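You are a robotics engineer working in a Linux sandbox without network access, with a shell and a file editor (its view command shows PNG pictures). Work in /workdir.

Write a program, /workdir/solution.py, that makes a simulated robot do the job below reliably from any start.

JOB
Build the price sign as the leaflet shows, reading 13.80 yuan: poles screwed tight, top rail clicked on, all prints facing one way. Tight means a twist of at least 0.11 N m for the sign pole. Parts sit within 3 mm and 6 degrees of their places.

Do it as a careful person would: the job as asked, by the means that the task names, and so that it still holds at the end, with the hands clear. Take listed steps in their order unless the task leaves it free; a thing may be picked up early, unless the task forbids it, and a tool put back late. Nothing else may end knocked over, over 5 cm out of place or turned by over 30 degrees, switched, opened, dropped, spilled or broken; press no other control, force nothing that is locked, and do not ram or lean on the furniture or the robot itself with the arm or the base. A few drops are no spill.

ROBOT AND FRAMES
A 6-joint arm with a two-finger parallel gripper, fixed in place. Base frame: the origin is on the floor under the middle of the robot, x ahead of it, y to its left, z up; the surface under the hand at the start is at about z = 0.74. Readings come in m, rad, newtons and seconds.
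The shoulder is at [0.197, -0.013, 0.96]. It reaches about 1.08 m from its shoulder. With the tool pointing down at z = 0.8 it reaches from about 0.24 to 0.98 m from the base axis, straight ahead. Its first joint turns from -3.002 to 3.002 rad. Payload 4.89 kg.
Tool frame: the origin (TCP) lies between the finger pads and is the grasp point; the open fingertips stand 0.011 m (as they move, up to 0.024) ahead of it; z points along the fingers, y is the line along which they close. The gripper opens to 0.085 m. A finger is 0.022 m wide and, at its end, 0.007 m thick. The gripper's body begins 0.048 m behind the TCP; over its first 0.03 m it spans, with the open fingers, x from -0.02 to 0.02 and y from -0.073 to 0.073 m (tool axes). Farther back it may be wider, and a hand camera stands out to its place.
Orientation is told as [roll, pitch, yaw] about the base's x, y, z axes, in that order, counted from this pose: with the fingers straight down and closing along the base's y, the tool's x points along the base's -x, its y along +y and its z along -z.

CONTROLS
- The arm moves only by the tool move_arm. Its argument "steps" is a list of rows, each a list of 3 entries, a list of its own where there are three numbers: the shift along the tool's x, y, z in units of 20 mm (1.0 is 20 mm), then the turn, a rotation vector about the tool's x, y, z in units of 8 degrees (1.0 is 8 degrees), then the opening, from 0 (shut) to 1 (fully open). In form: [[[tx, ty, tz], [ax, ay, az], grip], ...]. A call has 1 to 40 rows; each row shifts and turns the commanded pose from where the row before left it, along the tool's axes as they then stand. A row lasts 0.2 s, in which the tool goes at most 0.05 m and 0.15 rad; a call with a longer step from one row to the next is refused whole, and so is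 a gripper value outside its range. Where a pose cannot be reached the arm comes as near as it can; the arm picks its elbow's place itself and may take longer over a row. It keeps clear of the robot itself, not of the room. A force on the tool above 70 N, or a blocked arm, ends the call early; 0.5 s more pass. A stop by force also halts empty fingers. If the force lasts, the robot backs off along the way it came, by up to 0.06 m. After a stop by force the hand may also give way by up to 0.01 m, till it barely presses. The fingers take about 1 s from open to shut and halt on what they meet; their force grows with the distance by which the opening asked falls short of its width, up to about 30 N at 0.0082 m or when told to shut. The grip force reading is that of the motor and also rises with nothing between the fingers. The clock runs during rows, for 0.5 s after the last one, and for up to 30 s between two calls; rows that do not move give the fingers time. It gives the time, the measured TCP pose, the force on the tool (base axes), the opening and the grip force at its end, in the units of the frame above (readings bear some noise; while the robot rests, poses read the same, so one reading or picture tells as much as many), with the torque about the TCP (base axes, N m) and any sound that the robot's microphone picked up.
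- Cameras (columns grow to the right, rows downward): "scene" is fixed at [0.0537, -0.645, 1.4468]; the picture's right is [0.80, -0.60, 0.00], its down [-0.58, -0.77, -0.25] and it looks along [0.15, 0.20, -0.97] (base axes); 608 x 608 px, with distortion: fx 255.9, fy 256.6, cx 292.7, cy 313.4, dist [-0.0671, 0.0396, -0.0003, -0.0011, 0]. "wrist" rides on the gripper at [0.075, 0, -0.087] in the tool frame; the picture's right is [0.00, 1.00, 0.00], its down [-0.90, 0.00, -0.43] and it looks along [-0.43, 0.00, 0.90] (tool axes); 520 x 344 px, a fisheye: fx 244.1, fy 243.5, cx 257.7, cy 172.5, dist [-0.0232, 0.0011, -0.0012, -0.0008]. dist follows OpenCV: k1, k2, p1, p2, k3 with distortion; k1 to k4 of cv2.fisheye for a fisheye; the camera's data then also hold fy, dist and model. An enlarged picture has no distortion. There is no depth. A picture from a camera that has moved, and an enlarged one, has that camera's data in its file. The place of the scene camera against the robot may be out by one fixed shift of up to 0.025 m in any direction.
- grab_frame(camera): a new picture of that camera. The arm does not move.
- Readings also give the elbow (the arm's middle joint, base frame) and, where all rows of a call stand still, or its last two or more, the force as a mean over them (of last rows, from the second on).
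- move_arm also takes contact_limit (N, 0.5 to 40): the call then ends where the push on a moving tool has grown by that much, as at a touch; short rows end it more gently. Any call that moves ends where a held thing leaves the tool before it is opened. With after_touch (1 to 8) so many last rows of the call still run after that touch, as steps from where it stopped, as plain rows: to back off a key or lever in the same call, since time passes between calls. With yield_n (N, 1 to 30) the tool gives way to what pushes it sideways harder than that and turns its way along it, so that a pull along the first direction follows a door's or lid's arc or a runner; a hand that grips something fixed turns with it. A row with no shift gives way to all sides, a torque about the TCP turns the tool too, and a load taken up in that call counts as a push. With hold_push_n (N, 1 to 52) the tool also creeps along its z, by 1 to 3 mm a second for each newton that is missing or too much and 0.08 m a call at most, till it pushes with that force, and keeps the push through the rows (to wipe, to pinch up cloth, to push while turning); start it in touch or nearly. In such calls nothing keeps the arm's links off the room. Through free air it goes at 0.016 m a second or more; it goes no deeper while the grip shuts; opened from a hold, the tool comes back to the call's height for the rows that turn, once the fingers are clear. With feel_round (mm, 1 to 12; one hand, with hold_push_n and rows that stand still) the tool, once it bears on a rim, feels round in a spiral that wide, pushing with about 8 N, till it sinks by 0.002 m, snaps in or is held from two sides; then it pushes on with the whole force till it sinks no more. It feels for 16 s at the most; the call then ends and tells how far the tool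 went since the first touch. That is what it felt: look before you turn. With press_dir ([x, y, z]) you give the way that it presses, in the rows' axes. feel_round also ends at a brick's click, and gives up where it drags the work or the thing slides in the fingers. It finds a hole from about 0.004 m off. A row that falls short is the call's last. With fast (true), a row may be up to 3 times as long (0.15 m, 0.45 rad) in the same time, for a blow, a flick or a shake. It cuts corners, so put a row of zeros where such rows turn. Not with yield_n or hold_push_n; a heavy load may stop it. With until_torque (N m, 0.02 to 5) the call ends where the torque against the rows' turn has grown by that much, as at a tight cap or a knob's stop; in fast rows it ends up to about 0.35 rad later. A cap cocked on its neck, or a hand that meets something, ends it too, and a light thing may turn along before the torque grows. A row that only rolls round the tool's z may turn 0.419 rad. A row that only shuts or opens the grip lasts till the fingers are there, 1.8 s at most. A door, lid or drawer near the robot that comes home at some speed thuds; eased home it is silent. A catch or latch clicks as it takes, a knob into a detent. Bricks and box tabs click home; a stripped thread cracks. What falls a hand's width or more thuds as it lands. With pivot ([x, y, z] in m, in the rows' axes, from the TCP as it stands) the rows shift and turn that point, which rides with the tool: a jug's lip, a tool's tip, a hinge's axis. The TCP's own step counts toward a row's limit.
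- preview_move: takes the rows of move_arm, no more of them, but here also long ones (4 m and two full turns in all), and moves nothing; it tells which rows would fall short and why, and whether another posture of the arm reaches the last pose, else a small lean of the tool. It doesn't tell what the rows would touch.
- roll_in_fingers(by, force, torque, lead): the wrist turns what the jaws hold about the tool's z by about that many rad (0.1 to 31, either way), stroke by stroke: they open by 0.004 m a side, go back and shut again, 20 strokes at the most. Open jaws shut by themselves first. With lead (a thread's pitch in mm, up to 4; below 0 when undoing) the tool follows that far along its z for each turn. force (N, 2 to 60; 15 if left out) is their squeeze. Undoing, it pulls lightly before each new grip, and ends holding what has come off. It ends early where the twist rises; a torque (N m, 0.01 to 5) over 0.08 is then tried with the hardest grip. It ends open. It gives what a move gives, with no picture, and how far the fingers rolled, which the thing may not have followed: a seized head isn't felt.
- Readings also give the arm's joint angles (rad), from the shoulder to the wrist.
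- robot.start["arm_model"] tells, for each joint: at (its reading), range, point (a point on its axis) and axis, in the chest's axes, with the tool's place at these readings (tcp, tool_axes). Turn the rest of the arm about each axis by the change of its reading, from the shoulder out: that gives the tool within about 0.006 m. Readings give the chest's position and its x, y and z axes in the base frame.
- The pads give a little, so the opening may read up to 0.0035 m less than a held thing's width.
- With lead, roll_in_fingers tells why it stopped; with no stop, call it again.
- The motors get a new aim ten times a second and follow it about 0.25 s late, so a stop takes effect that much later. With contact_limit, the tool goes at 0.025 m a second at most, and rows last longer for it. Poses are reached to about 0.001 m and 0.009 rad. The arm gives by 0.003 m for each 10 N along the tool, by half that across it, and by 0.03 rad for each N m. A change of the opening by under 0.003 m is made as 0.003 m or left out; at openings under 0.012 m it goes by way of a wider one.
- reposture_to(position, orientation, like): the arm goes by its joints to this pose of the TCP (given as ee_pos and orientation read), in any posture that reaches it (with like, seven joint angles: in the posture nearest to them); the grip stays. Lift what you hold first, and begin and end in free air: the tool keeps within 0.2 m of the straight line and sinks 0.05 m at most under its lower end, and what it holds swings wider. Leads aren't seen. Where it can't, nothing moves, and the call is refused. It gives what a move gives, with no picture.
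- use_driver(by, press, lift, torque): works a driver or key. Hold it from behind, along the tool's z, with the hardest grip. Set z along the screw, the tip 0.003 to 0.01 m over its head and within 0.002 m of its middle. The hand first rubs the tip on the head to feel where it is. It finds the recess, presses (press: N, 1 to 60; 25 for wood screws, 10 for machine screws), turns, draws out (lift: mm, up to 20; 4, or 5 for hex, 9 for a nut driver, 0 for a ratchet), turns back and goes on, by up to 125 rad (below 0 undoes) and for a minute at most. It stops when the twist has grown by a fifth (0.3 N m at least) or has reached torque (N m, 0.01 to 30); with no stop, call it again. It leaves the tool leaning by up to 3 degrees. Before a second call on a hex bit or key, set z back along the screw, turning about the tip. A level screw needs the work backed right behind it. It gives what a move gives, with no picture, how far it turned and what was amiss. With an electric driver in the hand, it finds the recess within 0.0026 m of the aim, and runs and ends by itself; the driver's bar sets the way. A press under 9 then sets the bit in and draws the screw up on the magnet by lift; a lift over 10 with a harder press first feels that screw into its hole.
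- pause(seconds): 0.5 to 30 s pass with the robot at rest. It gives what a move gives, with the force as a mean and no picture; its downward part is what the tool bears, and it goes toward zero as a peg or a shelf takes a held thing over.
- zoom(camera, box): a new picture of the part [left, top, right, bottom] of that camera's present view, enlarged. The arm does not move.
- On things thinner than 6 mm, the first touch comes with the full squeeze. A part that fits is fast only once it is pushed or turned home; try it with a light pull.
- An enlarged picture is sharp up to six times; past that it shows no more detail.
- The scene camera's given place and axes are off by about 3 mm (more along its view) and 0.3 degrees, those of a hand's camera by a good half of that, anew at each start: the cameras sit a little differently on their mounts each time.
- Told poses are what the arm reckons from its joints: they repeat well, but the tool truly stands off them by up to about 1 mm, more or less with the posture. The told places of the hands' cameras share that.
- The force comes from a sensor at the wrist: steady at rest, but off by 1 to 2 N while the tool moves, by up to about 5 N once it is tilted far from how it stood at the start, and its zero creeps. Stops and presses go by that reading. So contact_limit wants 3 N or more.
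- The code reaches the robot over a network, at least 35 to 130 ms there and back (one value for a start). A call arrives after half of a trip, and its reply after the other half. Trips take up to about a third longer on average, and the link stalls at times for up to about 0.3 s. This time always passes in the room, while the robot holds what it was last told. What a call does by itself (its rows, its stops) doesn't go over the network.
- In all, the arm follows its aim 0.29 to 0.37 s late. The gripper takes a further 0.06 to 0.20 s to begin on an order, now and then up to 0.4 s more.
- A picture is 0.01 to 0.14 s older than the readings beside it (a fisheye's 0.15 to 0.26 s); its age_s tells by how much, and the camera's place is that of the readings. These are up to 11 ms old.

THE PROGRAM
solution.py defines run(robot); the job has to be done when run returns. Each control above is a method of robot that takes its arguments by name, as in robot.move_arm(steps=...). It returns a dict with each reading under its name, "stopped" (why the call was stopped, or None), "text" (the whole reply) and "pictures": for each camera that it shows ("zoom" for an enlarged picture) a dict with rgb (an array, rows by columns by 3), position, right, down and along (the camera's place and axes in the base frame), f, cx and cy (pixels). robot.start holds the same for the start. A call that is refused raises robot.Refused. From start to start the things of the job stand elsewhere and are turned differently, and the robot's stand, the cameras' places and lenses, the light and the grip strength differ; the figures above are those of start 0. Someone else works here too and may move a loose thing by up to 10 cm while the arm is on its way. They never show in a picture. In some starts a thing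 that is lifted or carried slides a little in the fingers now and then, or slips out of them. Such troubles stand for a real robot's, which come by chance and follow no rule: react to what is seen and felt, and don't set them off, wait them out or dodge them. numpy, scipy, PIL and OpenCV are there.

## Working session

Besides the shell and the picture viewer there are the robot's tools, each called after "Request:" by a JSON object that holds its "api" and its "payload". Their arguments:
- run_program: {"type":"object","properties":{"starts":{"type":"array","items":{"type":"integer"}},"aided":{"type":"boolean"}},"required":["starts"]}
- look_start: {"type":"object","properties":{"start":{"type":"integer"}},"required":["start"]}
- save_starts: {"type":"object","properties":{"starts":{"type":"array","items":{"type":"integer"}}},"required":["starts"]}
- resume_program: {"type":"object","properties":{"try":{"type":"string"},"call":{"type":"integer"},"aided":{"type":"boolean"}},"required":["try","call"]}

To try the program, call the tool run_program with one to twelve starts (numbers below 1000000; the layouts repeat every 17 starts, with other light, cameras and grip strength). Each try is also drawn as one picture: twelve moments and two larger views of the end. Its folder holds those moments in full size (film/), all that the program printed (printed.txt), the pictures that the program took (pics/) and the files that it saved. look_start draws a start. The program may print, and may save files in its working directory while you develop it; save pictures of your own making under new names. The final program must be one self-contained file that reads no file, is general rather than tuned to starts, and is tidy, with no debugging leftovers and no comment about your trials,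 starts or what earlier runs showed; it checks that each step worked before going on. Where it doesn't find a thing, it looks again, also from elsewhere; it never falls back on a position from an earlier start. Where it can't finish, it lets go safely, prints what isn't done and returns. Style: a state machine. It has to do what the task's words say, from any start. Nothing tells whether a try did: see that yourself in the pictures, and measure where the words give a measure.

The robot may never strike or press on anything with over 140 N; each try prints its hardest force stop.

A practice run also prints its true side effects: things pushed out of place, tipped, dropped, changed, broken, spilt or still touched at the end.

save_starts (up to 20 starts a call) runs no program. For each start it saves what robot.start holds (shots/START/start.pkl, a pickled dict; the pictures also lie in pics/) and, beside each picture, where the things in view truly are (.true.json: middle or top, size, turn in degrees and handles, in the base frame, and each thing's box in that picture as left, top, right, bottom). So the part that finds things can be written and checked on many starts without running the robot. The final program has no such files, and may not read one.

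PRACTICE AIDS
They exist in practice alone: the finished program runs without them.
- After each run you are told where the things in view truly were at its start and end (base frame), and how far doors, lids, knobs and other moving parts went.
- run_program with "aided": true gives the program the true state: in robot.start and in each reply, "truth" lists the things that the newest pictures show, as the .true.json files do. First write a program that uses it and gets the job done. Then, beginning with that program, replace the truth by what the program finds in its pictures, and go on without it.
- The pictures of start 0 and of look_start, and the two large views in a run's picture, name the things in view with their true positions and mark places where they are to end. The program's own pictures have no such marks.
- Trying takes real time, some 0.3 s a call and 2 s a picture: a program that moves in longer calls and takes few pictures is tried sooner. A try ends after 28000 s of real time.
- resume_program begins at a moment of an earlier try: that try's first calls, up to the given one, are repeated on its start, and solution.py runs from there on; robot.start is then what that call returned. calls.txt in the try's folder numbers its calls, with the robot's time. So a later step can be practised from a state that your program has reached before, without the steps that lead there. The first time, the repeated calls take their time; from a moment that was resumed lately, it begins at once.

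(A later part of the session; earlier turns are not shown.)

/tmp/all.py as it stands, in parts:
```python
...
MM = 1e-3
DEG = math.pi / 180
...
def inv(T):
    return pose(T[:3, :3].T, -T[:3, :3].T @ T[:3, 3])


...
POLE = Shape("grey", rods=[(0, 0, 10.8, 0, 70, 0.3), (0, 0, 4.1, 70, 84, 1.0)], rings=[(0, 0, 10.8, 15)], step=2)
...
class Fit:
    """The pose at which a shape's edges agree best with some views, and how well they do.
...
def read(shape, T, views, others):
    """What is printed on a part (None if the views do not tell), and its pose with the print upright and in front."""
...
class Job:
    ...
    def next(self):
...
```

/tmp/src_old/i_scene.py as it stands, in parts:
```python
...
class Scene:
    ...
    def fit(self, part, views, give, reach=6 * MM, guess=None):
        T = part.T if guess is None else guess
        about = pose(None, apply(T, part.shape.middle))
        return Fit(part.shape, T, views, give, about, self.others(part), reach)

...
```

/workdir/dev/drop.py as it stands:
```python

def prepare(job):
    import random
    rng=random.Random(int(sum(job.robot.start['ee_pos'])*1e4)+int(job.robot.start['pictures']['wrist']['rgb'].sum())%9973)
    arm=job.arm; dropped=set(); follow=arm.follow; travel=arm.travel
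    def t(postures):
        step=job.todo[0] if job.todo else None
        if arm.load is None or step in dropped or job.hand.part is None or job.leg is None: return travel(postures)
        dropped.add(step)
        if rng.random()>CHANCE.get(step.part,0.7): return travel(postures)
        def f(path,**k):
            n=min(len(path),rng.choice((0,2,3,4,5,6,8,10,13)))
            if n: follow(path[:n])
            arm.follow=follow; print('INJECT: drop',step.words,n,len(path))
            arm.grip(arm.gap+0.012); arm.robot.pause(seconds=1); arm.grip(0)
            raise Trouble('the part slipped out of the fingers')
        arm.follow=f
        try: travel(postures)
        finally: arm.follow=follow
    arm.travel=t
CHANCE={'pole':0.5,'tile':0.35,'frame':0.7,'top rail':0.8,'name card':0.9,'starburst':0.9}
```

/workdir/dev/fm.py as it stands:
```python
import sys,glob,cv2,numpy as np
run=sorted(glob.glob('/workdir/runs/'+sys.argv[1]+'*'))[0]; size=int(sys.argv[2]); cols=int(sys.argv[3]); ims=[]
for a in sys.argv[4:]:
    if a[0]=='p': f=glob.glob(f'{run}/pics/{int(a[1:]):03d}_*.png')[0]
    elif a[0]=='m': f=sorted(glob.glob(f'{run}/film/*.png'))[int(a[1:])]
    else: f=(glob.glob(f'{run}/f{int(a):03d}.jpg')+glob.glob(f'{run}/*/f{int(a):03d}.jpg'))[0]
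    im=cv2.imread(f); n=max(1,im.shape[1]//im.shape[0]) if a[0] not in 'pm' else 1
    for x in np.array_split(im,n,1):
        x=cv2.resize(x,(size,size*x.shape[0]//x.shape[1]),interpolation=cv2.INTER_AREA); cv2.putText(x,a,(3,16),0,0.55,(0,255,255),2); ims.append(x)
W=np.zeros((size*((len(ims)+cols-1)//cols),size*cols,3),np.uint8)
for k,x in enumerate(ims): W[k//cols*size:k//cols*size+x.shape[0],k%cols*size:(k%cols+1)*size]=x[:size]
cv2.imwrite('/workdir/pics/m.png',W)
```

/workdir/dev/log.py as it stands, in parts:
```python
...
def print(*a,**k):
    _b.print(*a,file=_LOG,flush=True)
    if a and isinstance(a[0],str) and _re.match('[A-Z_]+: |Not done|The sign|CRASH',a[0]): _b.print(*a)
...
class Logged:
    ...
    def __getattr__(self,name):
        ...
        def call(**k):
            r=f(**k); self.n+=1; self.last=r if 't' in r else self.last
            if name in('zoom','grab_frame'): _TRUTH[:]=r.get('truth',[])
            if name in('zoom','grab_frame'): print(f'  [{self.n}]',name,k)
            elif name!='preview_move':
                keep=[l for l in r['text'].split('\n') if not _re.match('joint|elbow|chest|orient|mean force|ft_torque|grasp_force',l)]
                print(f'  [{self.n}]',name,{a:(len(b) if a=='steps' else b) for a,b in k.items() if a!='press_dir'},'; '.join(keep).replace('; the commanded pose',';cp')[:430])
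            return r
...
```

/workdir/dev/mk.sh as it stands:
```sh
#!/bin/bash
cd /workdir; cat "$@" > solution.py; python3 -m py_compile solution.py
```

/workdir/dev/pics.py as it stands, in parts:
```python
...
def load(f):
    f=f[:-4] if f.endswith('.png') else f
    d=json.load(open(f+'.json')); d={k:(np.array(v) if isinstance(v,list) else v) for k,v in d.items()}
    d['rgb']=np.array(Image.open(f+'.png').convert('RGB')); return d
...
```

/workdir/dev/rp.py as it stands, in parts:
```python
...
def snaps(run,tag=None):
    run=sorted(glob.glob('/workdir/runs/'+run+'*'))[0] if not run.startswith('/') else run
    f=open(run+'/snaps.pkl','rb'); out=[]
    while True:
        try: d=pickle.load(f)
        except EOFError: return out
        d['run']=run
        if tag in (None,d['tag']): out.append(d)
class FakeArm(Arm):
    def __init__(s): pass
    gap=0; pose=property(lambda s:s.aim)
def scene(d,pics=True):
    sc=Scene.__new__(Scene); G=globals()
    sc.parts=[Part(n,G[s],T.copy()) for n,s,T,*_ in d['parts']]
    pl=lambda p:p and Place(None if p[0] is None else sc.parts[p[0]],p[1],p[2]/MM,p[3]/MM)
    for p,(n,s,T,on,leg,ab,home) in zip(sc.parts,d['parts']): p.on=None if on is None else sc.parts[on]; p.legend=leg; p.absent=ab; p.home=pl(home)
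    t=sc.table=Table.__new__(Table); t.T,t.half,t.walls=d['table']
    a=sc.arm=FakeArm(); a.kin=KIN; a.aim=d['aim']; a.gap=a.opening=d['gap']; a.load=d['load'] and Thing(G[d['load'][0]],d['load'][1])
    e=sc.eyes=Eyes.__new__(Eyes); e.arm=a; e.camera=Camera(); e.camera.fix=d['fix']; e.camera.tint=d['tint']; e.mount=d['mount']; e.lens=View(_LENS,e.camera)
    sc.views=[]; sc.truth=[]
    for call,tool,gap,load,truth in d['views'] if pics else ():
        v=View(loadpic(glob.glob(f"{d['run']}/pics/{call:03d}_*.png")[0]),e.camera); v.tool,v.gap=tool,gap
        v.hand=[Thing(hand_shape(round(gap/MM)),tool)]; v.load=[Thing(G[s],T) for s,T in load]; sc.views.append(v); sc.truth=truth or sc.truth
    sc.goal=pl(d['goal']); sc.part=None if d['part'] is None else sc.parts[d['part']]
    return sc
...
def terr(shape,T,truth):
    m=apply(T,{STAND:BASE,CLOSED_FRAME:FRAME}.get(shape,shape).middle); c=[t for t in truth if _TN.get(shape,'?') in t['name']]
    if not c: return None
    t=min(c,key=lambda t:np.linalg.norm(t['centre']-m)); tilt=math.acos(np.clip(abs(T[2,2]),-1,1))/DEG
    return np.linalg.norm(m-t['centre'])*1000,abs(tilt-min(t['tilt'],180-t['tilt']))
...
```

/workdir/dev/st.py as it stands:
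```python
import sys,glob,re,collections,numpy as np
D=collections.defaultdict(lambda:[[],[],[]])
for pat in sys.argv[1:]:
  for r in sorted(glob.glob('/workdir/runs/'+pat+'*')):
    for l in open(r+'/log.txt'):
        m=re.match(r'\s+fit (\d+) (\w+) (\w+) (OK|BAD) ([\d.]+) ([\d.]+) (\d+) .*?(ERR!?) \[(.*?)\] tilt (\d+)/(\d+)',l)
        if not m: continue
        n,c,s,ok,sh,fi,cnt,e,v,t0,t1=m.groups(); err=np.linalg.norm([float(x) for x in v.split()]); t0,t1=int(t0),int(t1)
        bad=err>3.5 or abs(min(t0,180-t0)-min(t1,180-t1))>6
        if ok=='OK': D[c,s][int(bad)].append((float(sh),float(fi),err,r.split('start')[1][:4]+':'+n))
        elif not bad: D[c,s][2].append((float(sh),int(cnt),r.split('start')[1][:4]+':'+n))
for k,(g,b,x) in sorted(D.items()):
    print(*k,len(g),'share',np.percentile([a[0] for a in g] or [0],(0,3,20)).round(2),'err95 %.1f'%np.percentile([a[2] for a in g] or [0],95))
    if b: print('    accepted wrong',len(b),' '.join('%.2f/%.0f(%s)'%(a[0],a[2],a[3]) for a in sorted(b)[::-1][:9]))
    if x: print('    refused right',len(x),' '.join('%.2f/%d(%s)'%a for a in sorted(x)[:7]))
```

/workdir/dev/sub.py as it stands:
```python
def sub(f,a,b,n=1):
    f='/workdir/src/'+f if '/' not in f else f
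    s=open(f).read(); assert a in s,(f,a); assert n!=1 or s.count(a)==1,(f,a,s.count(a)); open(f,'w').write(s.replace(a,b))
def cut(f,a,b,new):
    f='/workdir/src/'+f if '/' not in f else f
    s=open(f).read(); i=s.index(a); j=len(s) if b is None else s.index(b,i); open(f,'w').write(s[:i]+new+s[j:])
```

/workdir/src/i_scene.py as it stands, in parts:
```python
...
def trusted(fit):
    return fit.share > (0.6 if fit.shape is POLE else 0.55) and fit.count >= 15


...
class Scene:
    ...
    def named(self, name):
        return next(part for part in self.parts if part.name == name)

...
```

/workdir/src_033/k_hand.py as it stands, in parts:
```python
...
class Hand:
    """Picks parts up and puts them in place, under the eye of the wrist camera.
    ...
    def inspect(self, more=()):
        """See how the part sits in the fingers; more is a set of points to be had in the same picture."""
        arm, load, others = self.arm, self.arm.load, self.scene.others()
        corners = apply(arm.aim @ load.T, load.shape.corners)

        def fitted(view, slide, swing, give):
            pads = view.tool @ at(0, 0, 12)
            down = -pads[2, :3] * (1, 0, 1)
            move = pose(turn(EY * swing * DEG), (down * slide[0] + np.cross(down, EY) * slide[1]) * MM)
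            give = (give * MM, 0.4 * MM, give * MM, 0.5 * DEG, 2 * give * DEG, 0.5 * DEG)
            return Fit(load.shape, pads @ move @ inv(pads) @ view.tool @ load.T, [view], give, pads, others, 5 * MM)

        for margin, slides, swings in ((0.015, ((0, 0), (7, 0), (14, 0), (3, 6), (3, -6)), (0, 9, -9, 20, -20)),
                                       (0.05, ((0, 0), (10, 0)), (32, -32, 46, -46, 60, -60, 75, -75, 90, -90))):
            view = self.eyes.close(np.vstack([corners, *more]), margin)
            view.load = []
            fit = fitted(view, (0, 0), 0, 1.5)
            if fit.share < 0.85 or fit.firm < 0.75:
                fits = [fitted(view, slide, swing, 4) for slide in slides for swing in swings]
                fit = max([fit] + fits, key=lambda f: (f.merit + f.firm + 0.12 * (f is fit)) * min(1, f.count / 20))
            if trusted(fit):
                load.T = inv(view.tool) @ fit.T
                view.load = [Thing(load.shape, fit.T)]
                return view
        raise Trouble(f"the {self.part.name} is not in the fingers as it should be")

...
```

```bash
cd /workdir; ls runs/034_start38 | head -8; ls runs/034_start38/film; python3 dev/st.py 034; python3 - <<'EOF'
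import glob,cv2,numpy as np
ims=[]
for s in range(37,49):
    fs=sorted(glob.glob(f'/workdir/runs/034_start{s}/pics/*zoom*.png'),key=lambda f:int(f.split('/')[-1].split('_')[0]))
    im=cv2.resize(cv2.imread(fs[-2]),(330,330),interpolation=cv2.INTER_AREA); cv2.putText(im,str(s),(3,18),0,0.6,(0,255,255),2); ims.append(im)
cv2.imwrite('/workdir/pics/m.png',np.vstack([np.hstack(ims[k:k+4]) for k in (0,4,8)]))
EOF
```

```text
calls.txt
f001.jpg
f002.jpg
f003.jpg
f004.jpg
f005.jpg
f006.jpg
f007.jpg
00_0s.png
01_26s.png
02_76s.png
03_109s.png
04_147s.png
05_287s.png
06_381s.png
07_564s.png
08_705s.png
09_921s.png
10_1139s.png
11_1365s.png
approach CARD 12 share [0.99 0.99 1.  ] err95 2.0
approach FRAME 19 share [0.81 0.82 0.88] err95 1.7
approach POLE 57 share [0.64 0.69 0.81] err95 1.9
    refused right 1 0.60/61(45:17)
approach RAIL 27 share [0.72 0.74 0.9 ] err95 1.8
    accepted wrong 1 0.94/2(48:67)
approach STAR 13 share [0.87 0.87 0.88] err95 2.6
approach TILE 63 share [0.66 0.72 0.78] err95 1.7
calibrate BASE 12 share [0.74 0.75 0.86] err95 2.9
calibrate FRAME 12 share [0.82 0.83 0.88] err95 2.3
calibrate POLE 17 share [0.66 0.66 0.78] err95 3.4
    accepted wrong 7 0.88/8(47:7) 0.84/4(40:6) 0.83/4(38:7) 0.80/6(44:7) 0.74/3(39:7) 0.73/2(37:6) 0.68/5(41:6)
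calibrate RAIL 9 share [0.69 0.69 0.72] err95 1.8
    accepted wrong 3 0.87/1(39:4) 0.86/7(37:4) 0.82/15(41:4)
inspect CARD 11 share [0.95 0.96 0.97] err95 1.4
    accepted wrong 1 1.00/4(41:102)
inspect FRAME 22 share [0.69 0.73 0.84] err95 2.0
inspect POLE 36 share [0.77 0.79 0.86] err95 2.3
    accepted wrong 4 1.00/5(45:21) 0.91/5(45:23) 0.91/5(45:22) 0.90/4(45:25)
inspect RAIL 37 share [0.7  0.85 0.89] err95 3.2
    accepted wrong 4 0.95/4(40:76) 0.93/4(40:77) 0.93/5(45:79) 0.92/4(45:78)
inspect STAR 23 share [0.83 0.84 0.86] err95 2.4
inspect TILE 62 share [0.89 0.96 1.  ] err95 2.0
line_up BASE 24 share [0.83 0.92 0.97] err95 2.0
line_up CLOSED_FRAME 25 share [0.57 0.61 0.86] err95 1.7
    refused right 4 0.45/33(45:116) 0.49/39(45:101) 0.52/40(48:91) 0.54/43(45:106)
line_up FRAME 72 share [0.64 0.66 0.8 ] err95 1.7
line_up STAND 12 share [0.84 0.89 0.98] err95 2.1
settle BASE 40 share [0.74 0.78 0.96] err95 1.9
settle CARD 36 share [0.86 0.86 0.91] err95 1.8
settle CLOSED_FRAME 41 share [0.86 0.87 0.91] err95 1.8
settle FRAME 109 share [0.7  0.77 0.86] err95 1.5
settle POLE 61 share [0.69 0.74 0.84] err95 1.9
settle RAIL 42 share [0.72 0.75 0.85] err95 1.7
settle STAND 35 share [0.8  0.81 0.95] err95 2.5
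settle STAR 37 share [0.76 0.77 0.82] err95 2.4
settle TILE 138 share [0.61 0.76 0.86] err95 1.9
```

View /workdir/pics/m.png

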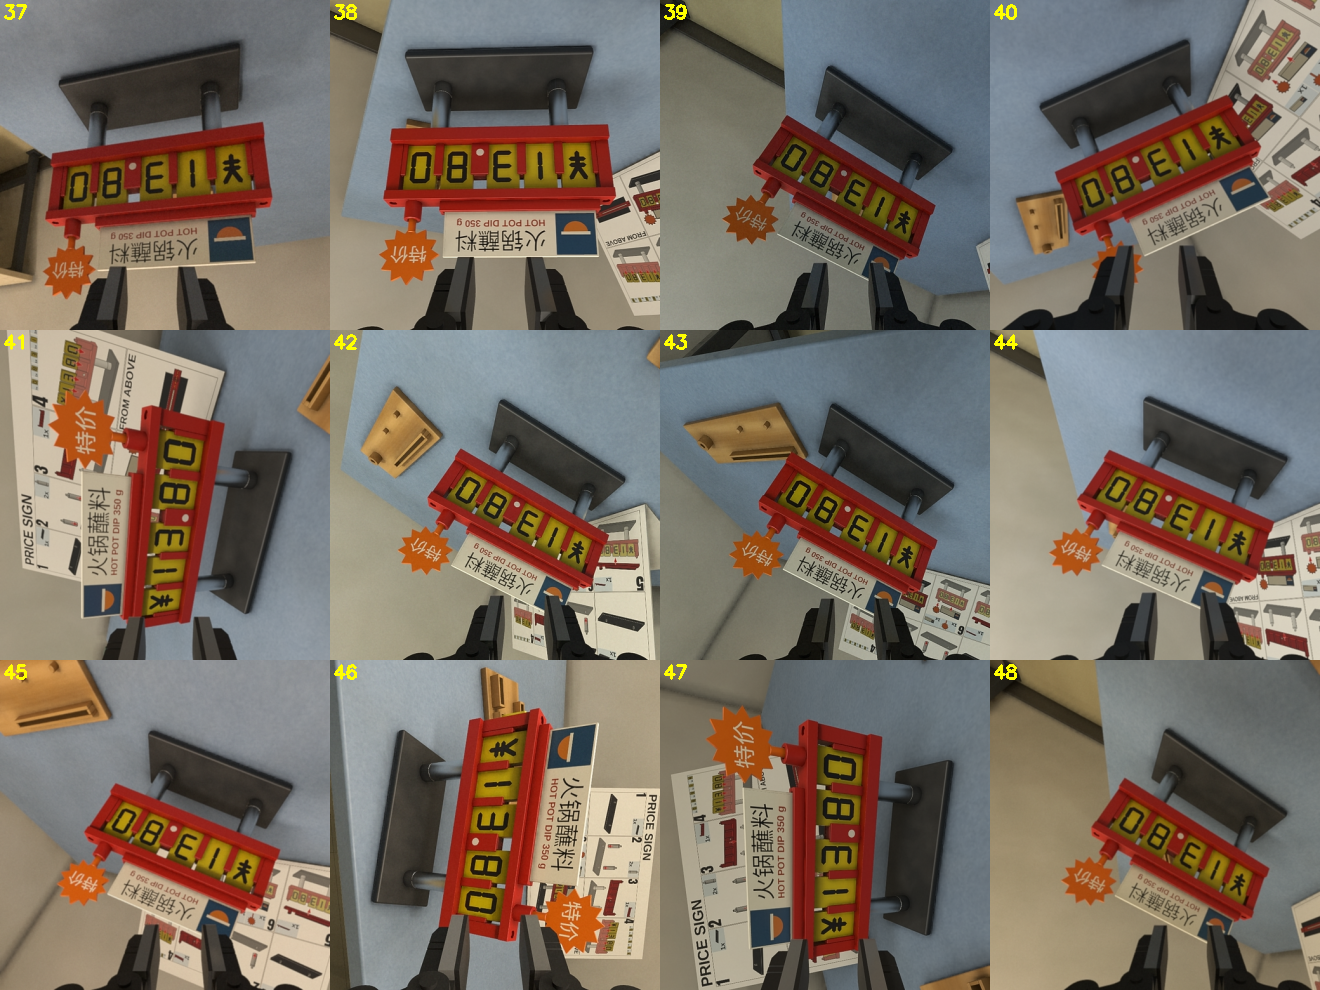

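```bash
cd /workdir; dev/tr 034_start45 5 3 150 | head -70; python3 dev/fm.py 034_start45 400 3 101 106 116 17 21 22
```

```text
 fit 16 settle POLE OK 0.91 0.88 190 [ 0.6 0.3 -0.3] [-0.7 0.2 -4.7] ERR [ 2.1 -0.2 0.3] tilt 90/90
== plan call 111 t 291
 plan pole rough=True w=22 open=[40, 40] goal=False carrier=None z=[-1. 0. 0.] p=[19.3 0. 60. ]
== take call 111 t 291
 fit 17 approach POLE BAD 0.60 0.64 61 [0.1 2.2 0.1] [ 0.5 -0.1 -0. ] ERR [-0.2 -0.3 0.4] tilt 90/90
TAKE: the pole is no longer where it was
== recover call 116 t 331
 fit 18 settle BASE OK 0.99 0.95 295 [0.7 0.2 0.7] [-0.1 0.3 -0. ] ERR [ 1.1 -1.2 -0.4] tilt 0/0
== find call 124 t 344
--
 fit 20 approach POLE OK 0.85 0.84 95 [-0.1 2.8 0.7] [1.6 0.2 0. ] ERR [-0.2 -0.4 0.6] tilt 90/90
 [139] mv{7, cl7} [0.906, 0.4001, 0.7689]; F[-0.7, -0.4, 0.7]; gap 0.0396
 fit 21 inspect POLE OK 1.00 0.96 30 [ 2.9 -0.3 -5.9] [ 0.4 -15. 0.1] ERR! [-4. -1.6 2.5] tilt 85/90
== place call 143 t 401
 fit 22 inspect POLE OK 0.91 0.89 30 [-0.7 0.1 0.4] [ 0.1 1.6 -0. ] ERR! [-3.7 0.4 2.9] tilt 88/95
PLACE: the pole has shifted in the fingers
== recover call 148 t 413
 fit 23 inspect POLE OK 0.91 0.89 30 [-0.3 0.1 -0. ] [ 0.1 0.2 -0. ] ERR! [-3.8 0.4 2.9] tilt 88/95
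 fit 24 settle BASE OK 0.99 0.92 269 [-0.8 -0.1 -0.8] [ 0.2 -0.3 0. ] ERR [ 0.2 -1.4 -1.1] tilt 0/0
--
 fit 99 approach STAR OK 0.88 0.91 59 [0.8 0.2 0.3] [ 0.1 -0.2 -0.5] ERR [ 0.2 -1.3 1.4] tilt 0/0
 [592] mv{7, cl7} [0.7866, 0.4414, 0.8254]; F[-1.4, -0.3, 0.9]; gap 0.0221
== place call 594 t 1232
 fit 100 inspect STAR OK 0.84 0.82 57 [ 0.8 -0.4 0.3] [-0.2 -0.5 -0. ] ERR [ 0.8 -1.3 1.4] tilt 1/1
 fit 101 line_up CLOSED_FRAME BAD 0.49 0.66 39 [ 0.5 -0.3 0.1] [-0.1 0.1 -0.1] ERR [ 0.6 -1.4 -0.4] tilt 0/0
PLACE: the frame is no longer where it was
== recover call 599 t 1239
 fit 102 inspect STAR OK 0.88 0.85 60 [ 0. 0. -0.] [0. 0. 0.] ERR [ 0.9 -1.3 1.4] tilt 1/1
 fit 103 settle STAND OK 0.96 0.96 156 [ 0.1 1.3 -0.6] [-0.1 -0.1 0.1] ERR [ 0.2 -0.8 -1.4] tilt 0/0
--
== plan call 608 t 1257
 plan starburst rough=False w=4 open=[22] goal=True carrier=frame z=[ 0.5 0. -0.9] p=[-12.4 0. 72.9]
== place call 608 t 1257
 fit 105 inspect STAR OK 0.85 0.84 58 [-0.2 -0.2 0. ] [-0.1 0.1 -0. ] ERR [ 0.9 -0.8 1.6] tilt 0/0
 fit 106 line_up CLOSED_FRAME BAD 0.54 0.67 43 [0.5 0. 0.1] [-0.1 0.1 -0.1] ERR [ 0.6 -1.3 0. ] tilt 0/0
PLACE: the frame is no longer where it was
== recover call 614 t 1272
 fit 107 inspect STAR OK 0.87 0.88 59 [3.6 0.1 3.6] [ 0.1 -8.9 -0. ] ERR [ 1.2 -0.7 1.4] tilt 0/0
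 fit 108 settle STAND OK 0.96 0.95 156 [-0.3 0.1 -0.3] [-0. -0.1 -0.1] ERR [-0.2 -0.8 -1.7] tilt 0/0
--
 fit 114 approach STAR OK 0.87 0.89 58 [1. 0.3 0.3] [ 0.2 -0.3 0. ] ERR [ 0.7 -0.8 1.1] tilt 0/0
 [649] mv{7, cl7} [0.7867, 0.4419, 0.8248]; F[-1.1, -0.8, 0.7]; gap 0.0221
== place call 651 t 1346
 fit 115 inspect STAR OK 0.87 0.84 59 [-0.7 -0.4 0.5] [-0.3 0.4 -0. ] ERR [ 1.5 -1.2 0.8] tilt 0/0
 fit 116 line_up CLOSED_FRAME BAD 0.45 0.64 33 [0.6 0.3 0.1] [-0. 0.1 0. ] ERR [ 0.6 -1.2 0. ] tilt 0/0
PLACE: the frame is no longer where it was
== recover call 656 t 1352
 fit 117 inspect STAR OK 0.89 0.85 62 [-0.2 0.1 0.2] [ 0. -0.1 0. ] ERR [ 1.3 -1.2 1. ] tilt 0/0
 fit 118 settle STAND OK 0.98 0.96 218 [ 0.3 -0.2 0.7] [-0. -0. -0.1] ERR [ 0.1 -1. -1. ] tilt 0/0
```

View /workdir/pics/m.png

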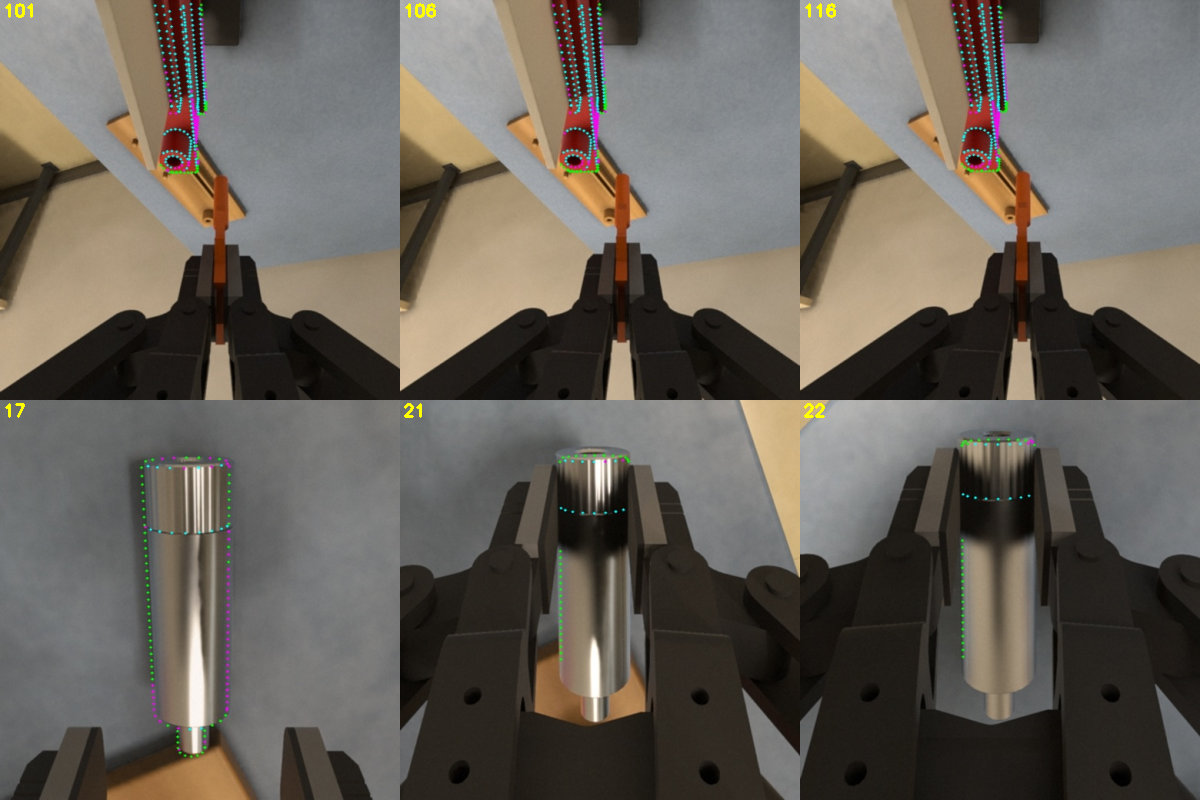

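```bash
cd /workdir; cat > /tmp/s2.py <<'EOF'
import sys,glob,re,collections,numpy as np
R=[]
for r in sorted(glob.glob('/workdir/runs/03[34]*')):
    for l in open(r+'/log.txt'):
        m=re.match(r'\s+fit (\d+) (\w+) (\w+) (OK|BAD) ([\d.]+) ([\d.]+) (\d+) .*?(ERR!?) \[(.*?)\] tilt (\d+)/(\d+)',l)
        if not m: continue
        n,c,s,ok,sh,fi,cnt,e,v,t0,t1=m.groups(); err=np.linalg.norm([float(x) for x in v.split()])
        R.append((c,s,float(sh),float(fi),int(cnt),err,r.split('start')[1]+':'+n))
print('share<0.62, firm>0.5, count>=15')
for x in sorted(R):
    if x[2]<0.62 and x[3]>0.5 and x[4]>=15: print('  %s %s %.2f %.2f n%d err %.0f %s'%x)
EOF
python3 /tmp/s2.py; dev/tr 034_start38 6 12 150 | head -44
```

```text
share<0.62, firm>0.5, count>=15
  approach POLE 0.52 0.58 n32 err 29 20:41
  approach POLE 0.53 0.51 n57 err 47 20:53
  approach POLE 0.55 0.56 n57 err 43 20:50
  approach POLE 0.57 0.57 n34 err 50 20:26
  approach POLE 0.60 0.64 n61 err 1 45:17
  approach TILE 0.56 0.57 n47 err 1 25:53
  approach TILE 0.60 0.62 n52 err 1 17:40
  line_up CLOSED_FRAME 0.45 0.64 n33 err 1 45:116
  line_up CLOSED_FRAME 0.49 0.66 n39 err 2 45:101
  line_up CLOSED_FRAME 0.52 0.57 n40 err 1 48:91
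  line_up CLOSED_FRAME 0.54 0.67 n43 err 1 45:106
  line_up CLOSED_FRAME 0.57 0.65 n43 err 0 38:110
  line_up FRAME 0.61 0.72 n61 err 1 25:69
  settle CARD 0.55 0.58 n168 err 23 25:89
  settle POLE 0.44 0.53 n53 err 9 20:36
  settle POLE 0.45 0.51 n66 err 22 20:33
  settle POLE 0.47 0.52 n96 err 88 44:20
  settle POLE 0.50 0.51 n45 err 49 27:61
  settle POLE 0.51 0.54 n61 err 29 20:40
  settle POLE 0.53 0.52 n80 err 33 27:53
  settle POLE 0.53 0.58 n102 err 41 20:46
  settle POLE 0.54 0.58 n53 err 39 20:49
  settle POLE 0.56 0.55 n109 err 46 20:52
  settle POLE 0.56 0.56 n87 err 33 27:81
  settle POLE 0.58 0.57 n86 err 39 20:43
  settle POLE 0.59 0.52 n75 err 49 20:25
  settle POLE 0.61 0.59 n119 err 45 20:55
  settle TILE 0.59 0.72 n123 err 1 24:64
  settle TILE 0.61 0.61 n132 err 2 43:59
 fit 79 approach RAIL OK 0.98 0.95 176 [-0.6 -0.6 -0.6] [-1. 0.2 -0.1] ERR [-0. -0.3 -0.8] tilt 89/90
 [471] mv{6, cl7} [0.1583, 0.6544, 0.7681]; F[0.3, -2.2, -0.2]; gap 0.0359
 fit 80 inspect RAIL OK 0.95 0.86 137 [-0. -0.1 -0.9] [ 0.3 -0. 0.1] ERR [-0.6 -0.8 -0.5] tilt 89/90
== place call 475 t 1032
 fit 81 inspect RAIL BAD 0.26 0.38 55 [ 0.1 -4. -2.4] [-4.7 0.1 0.8] ERR [-0.2 2. -1.1] tilt 14/3
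 fit 82 inspect RAIL BAD 0.32 0.40 79 [0.1 0.6 1.1] [ 3.3 -0.1 1.1] ERR! [-0.3 2.4 -2.9] tilt 29/3
PLACE: the top rail is not in the fingers as it should be
== recover call 481 t 1041
 fit 83 inspect RAIL BAD 0.24 0.41 37 [ 0.1 0.9 -4.6] [ 1.6 -0.1 0.3] ERR [-0.3 1.8 -1.5] tilt 19/3
 fit 84 inspect RAIL BAD 0.38 0.48 57 [0.1 2. 1.6] [ 7.2 -0.1 1. ] ERR! [-0.3 2.5 -2.8] tilt 25/3
 [486] mv{40, cl5} [0.0669, 0.7326, 0.8189]; F[0.0, -0.3, -2.3]; gap 0.0179
 [487] mv{12, cl5} [0.0672, 0.7334, 0.7769]; F[-0.2, -0.2, -2.0]; gap 0.0179; TOUCH 11
 guesses top rail [ 69 827 755] [ 68 826 755] [ 65 828 751] [ 75 826 751]
 fit 85 settle RAIL OK 0.87 0.87 335 [-0.5 0.3 -1.2] [ 4.6 -0.2 0.2] ERR [-1.1 -0.8 -0.8] tilt 0/0
 fit 86 settle STAND OK 1.00 0.94 335 [-0.2 0.5 -0.5] [ 0. -0.1 0. ] ERR [-0.6 0. -1.4] tilt 0/0
 fit 87 settle FRAME OK 0.93 0.87 475 [ 0.4 -0. 0.1] [-0. 0. -0.1] ERR [-0. -0.1 -0.4] tilt 0/0
== find call 517 t 1110
 fit 88 settle RAIL OK 1.00 0.95 478 [-0.1 0.5 -0.8] [ 0.6 -0.3 0. ] ERR [-0.6 -0.5 -0.4] tilt 1/0
== plan call 525 t 1122
 plan top rail rough=False w=12 open=[30, 30] goal=True carrier=frame z=[ 0. 0. -1.] p=[ 0. 0. 36.5]
== take call 525 t 1122
 fit 89 approach RAIL OK 1.00 0.98 171 [-0.3 0. -0.2] [ 0.4 -0.1 -0. ] ERR [-0.6 -0.3 0.1] tilt 0/0
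 [532] mv{7, cl7} [0.0687, 0.8275, 0.776]; F[0.5, -0.2, 0.1]; gap 0.03
 [534] mv{6} [0.0686, 0.8276, 0.8217]; F[0.5, -0.5, -0.6]; gap 0.0; stopped in row 6: the held thing left the tool;cp is now the measured one
TAKE: the part slipped out of the fingers
== recover call 534 t 1135
 guesses top rail [ 70 828 755] [ 69 828 755] [ 66 828 751] [ 66 828 751] [ 75 824 751]
 fit 90 settle RAIL OK 1.00 0.95 459 [ 0.8 -0.1 -0.3] [ 1.1 -0.1 0.1] ERR [-0.3 0.2 0. ] tilt 1/0
 fit 91 settle STAND OK 1.00 0.94 337 [0.2 0.1 0. ] [ 0. -0.1 -0. ] ERR [-0.4 0.2 -1.4] tilt 0/0
 fit 92 settle FRAME OK 0.86 0.82 450 [0.1 0.1 0.2] [ 0. 0.2 -0. ] ERR [ 0.1 0.1 -0.2] tilt 0/0
== find call 563 t 1176
 fit 93 settle RAIL OK 0.98 0.91 454 [ 0.2 -0.1 -1.2] [ 0.9 -0.3 0. ] ERR [-0.2 -0.1 -0.8] tilt 1/0
== plan call 571 t 1187
 plan top rail rough=False w=12 open=[30, 30] goal=True carrier=frame z=[ 0. 0. -1.] p=[ 0. 0. 36.5]
== take call 571 t 1187
 fit 94 approach RAIL OK 0.99 0.97 170 [-0.8 -0.2 -0.2] [ 0.5 -0.1 -0. ] ERR [-0.6 0.1 0.2] tilt 1/0
 [578] mv{6, cl7} [0.0691, 0.8278, 0.7764]; F[0.6, -0.4, 0.4]; gap 0.03
```

```bash
cd /workdir; python3 dev/fm.py 034_start38 420 3 80 81 82; dev/lg 034_start38 200 | grep -B3 -A2 "fit 79 "; cat > dev/t_z.py <<'EOF'
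exec(open('/workdir/dev/rp.py').read())
for d in snaps('034_start38','inspect'):
    if d['nf'] in (80,81,83):
        print(d['nf'],d['gap'],d['load'][1].round(3).tolist(),d['aim'][:3,:3].round(2).tolist(),[t for t in d['views'][0][4] if 'rail' in t['name']])
EOF
python3 dev/t_z.py
```

```text
== plan call 464 t 1010
 plan top rail rough=True w=18 open=[36, 36] goal=False carrier=None z=[ 0. -0.8 -0.6] p=[92. 17. 36.]
== take call 464 t 1010
 fit 79 approach RAIL OK 0.98 0.95 176 [-0.6 -0.6 -0.6] [-1. 0.2 -0.1] ERR [-0. -0.3 -0.8] tilt 89/90
 [471] mv{6, cl7} [0.1583, 0.6544, 0.7681]; F[0.3, -2.2, -0.2]; gap 0.0359
 fit 80 inspect RAIL OK 0.95 0.86 137 [-0. -0.1 -0.9] [ 0.3 -0. 0.1] ERR [-0.6 -0.8 -0.5] tilt 89/90
80 0.0179 [[-0.0, -0.574, 0.819, -0.02], [-1.0, 0.0, 0.0, 0.092], [0.0, -0.819, -0.574, 0.035], [0.0, 0.0, 0.0, 1.0]] [[-0.58, -0.71, 0.39], [-0.59, 0.7, 0.4], [-0.56, 0.0, -0.83]] [{'name': 'top rail', 'centre': [0.107, 0.733, 0.796], 'size': [0.244, 0.022, 0.031], 'yaw': -44.0, 'tilt': 90, 'foot_top_z': [0.784, 0.807]}]
81 0.0179 [[-0.0, -0.569, 0.823, -0.02], [-1.0, 0.001, 0.001, 0.092], [-0.001, -0.823, -0.569, 0.035], [0.0, 0.0, 0.0, 1.0]] [[-0.4, -0.71, -0.58], [-0.4, 0.71, -0.58], [0.82, 0.0, -0.57]] [{'name': 'top rail', 'centre': [-0.017, 0.456, 0.771], 'size': [0.244, 0.022, 0.031], 'yaw': -41.0, 'tilt': 3, 'foot_top_z': [0.754, 0.787]}]
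83 0.0179 [[-0.0, -0.569, 0.823, -0.02], [-1.0, 0.001, 0.001, 0.092], [-0.001, -0.823, -0.569, 0.035], [0.0, 0.0, 0.0, 1.0]] [[-0.4, -0.71, -0.58], [-0.4, 0.71, -0.58], [0.82, 0.0, -0.57]] [{'name': 'top rail', 'centre': [-0.017, 0.456, 0.771], 'size': [0.244, 0.022, 0.031], 'yaw': -41.0, 'tilt': 3, 'foot_top_z': [0.754, 0.787]}]
```

View /workdir/pics/m.png

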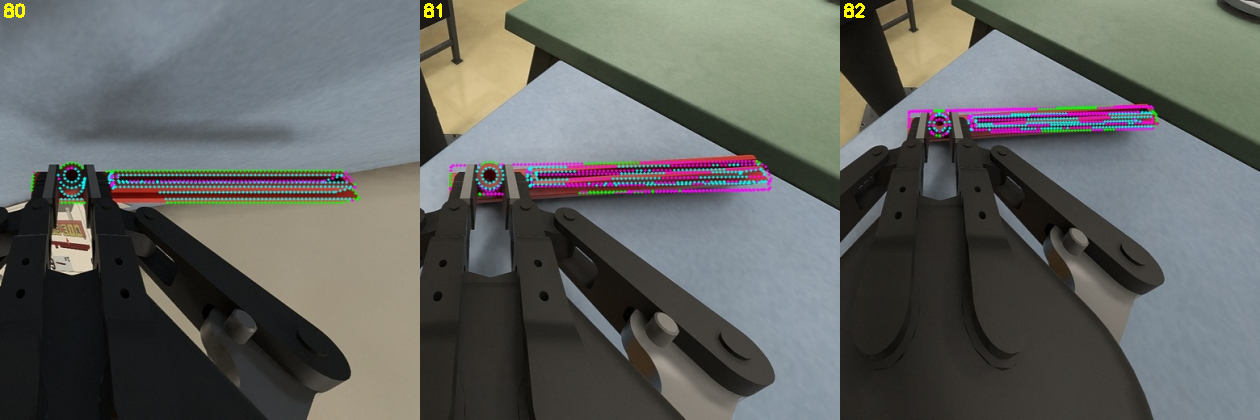

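```bash
cd /workdir; python3 - <<'EOF'
import sys; sys.path.insert(0,'/workdir/dev')
from sub import *
sub('i_scene.py','''    return fit.share > (0.6 if fit.shape is POLE else 0.55) and fit.count >= 15''','''    return fit.count >= 15 and (fit.share > (0.62 if fit.shape is POLE else 0.55) or fit.firm > 0.6)''')
sub('k_hand.py','''        def fitted(view, slide, swing, give):''','''        def fitted(view, slide, swing, give, askew=0.5):''')
sub('k_hand.py','''0.4 * MM, give * MM, 0.5 * DEG, 2 * give * DEG, 0.5 * DEG)''','''0.4 * MM, give * MM, askew * DEG, 2 * give * DEG, askew * DEG)''')
sub('k_hand.py','''            return Fit(load.shape, pads @ move @ inv(pads) @ view.tool @ load.T, [view], give, pads, others, 5 * MM)''',
'''            guess, reach = pads @ move @ inv(pads) @ view.tool @ load.T, max(5 * MM, askew * DEG * load.shape.radius)
            return Fit(load.shape, guess, [view], give, pads, others, reach)''')
sub('k_hand.py','''                fits = [fitted(view, slide, swing, 4) for slide in slides for swing in swings]
''','''                fits = [fitted(view, slide, swing, 4) for slide in slides for swing in swings]
                fits += [fitted(view, (0, 0), 0, 2, askew) for askew in (3, 6) if not trusted(fit)]
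''')
EOF
cat > dev/t_z.py <<'EOF'
exec(open('/workdir/dev/rp.py').read())
_t=trusted
def trusted(f):
    print('   ',round(f.share,2),round(f.firm,2),terr(f.shape,f.T,sc.truth)); return _t(f)
for d in snaps('034_start38','inspect'):
    if d['nf'] in (81,83):
        sc=scene(d); it=iter(sc.views); sc.eyes.close=lambda *a:next(it); h=Hand(sc); h.part=sc.named('top rail')
        try: h.inspect(); print('ok')
        except Trouble as e: print(e)
EOF
python3 dev/t_z.py
```

```text
Traceback (most recent call last):
  File "/workdir/dev/t_z.py", line 7, in <module>
    sc=scene(d); it=iter(sc.views); sc.eyes.close=lambda *a:next(it); h=Hand(sc); h.part=sc.named('top rail')
  File "<string>", line 28, in scene
IndexError: list index out of range
```

```bash
cd /workdir; ls runs/034_start38/pics | grep png | sed -n '95,125p' | tr '\n' ' '; ls runs/034_start38/pics | wc -l; grep -n -E "zoom" runs/034_start38/log.txt | sed -n '112,122p'; df -h /workdir | tail -1; du -sh runs
```

```text
542_zoom.png 546_zoom.png 550_zoom.png 554_zoom.png 558_zoom.png 562_zoom.png 566_zoom.png 571_zoom.png 581_zoom.png 585_zoom.png 589_zoom.png 593_zoom.png 597_zoom.png 601_zoom.png 605_zoom.png 609_zoom.png 613_zoom.png 618_zoom.png 628_zoom.png 641_zoom.png 645_zoom.png 649_zoom.png 653_zoom.png 658_zoom.png 668_zoom.png 677_zoom.png 681_zoom.png 685_zoom.png 689_zoom.png 694_zoom.png 703_zoom.png 258
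775:  [610] zoom {'camera': 'wrist', 'box': [140, 25, 352, 203]}
785:  [615] zoom {'camera': 'wrist', 'box': [226, 31, 289, 271]}
795:  [624] zoom {'camera': 'wrist', 'box': [198, 9, 343, 318]}
809:  [633] zoom {'camera': 'wrist', 'box': [154, 37, 360, 225]}
812:  [637] zoom {'camera': 'wrist', 'box': [148, 52, 358, 200]}
822:  [641] zoom {'camera': 'wrist', 'box': [148, 36, 379, 189]}
825:  [645] zoom {'camera': 'wrist', 'box': [200, 18, 324, 246]}
834:  [650] zoom {'camera': 'wrist', 'box': [228, 79, 289, 252]}
844:  [659] zoom {'camera': 'wrist', 'box': [173, 22, 298, 307]}
858:  [668] zoom {'camera': 'wrist', 'box': [140, 70, 365, 201]}
861:  [672] zoom {'camera': 'wrist', 'box': [164, 52, 384, 193]}
/dev/vda        252G  4.7G   77G   6% /
3.2G	runs
```

```bash
cd /workdir; python3 - <<'EOF'
import sys; sys.path.insert(0,'/workdir/dev')
from sub import *
sub('/workdir/dev/rp.py','''glob.glob(f"{d['run']}/pics/{call:03d}_*.png")[0]''','''picfile(d['run'],call)''')
sub('/workdir/dev/rp.py','''class FakeArm''','''@functools.lru_cache(None)
def _pics(run):
    calls=[int(m) for m in re.findall(r'\\[(\\d+)\\] (?:zoom|grab_frame)',open(run+'/log.txt').read())]
    fs=sorted((f for f in glob.glob(run+'/pics/*.png') if not os.path.basename(f).startswith('000')),key=lambda f:int(os.path.basename(f).split('_')[0]))
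    return dict(zip(calls,fs))
def picfile(run,call): return _pics(run)[call]
class FakeArm''')
sub('/workdir/dev/log.py','''            r=f(**k); self.n+=1;''','''            self.n+=1
            try: r=f(**k)
            except self.Refused as e: print('  refused',name,str(e)[:200]); raise
            self.n+=0;''')
EOF
python3 dev/t_z.py; grep -c -i refus runs/034_start38/calls.txt; grep -i refus runs/034_start38/calls.txt | head -3
```

```text
    0.15 0.29 (np.float64(4.3192246238153755), 1.5494575788610492)
    0.15 0.29 (np.float64(4.3192246238153755), 1.5494575788610492)
    0.72 0.83 (np.float64(1.0288381295010576), 0.1665614485970468)
ok
    0.16 0.29 (np.float64(4.095167729518884), 0.8192344547145063)
    0.16 0.29 (np.float64(4.095167729518884), 0.8192344547145063)
    0.72 0.6 (np.float64(0.983609080514367), 0.17160143804878025)
ok
0
```

```bash
cd /workdir; sed -i "s/^CHANCE=.*/CHANCE={'pole':0.25,'tile':0.25,'frame':0.5,'top rail':0.6,'name card':1.0,'starburst':0.8}/; s/(0,2,3,4,5,6,8,10,13)/(0,0,2,3,4,5,6,8,10)/" dev/drop.py; dev/mk.sh src/[a-l]_*.py dev/log.py dev/drop.py; rm -rf runs/02[2-9]_* runs/03[01]_*
```

```text
(no output)
```

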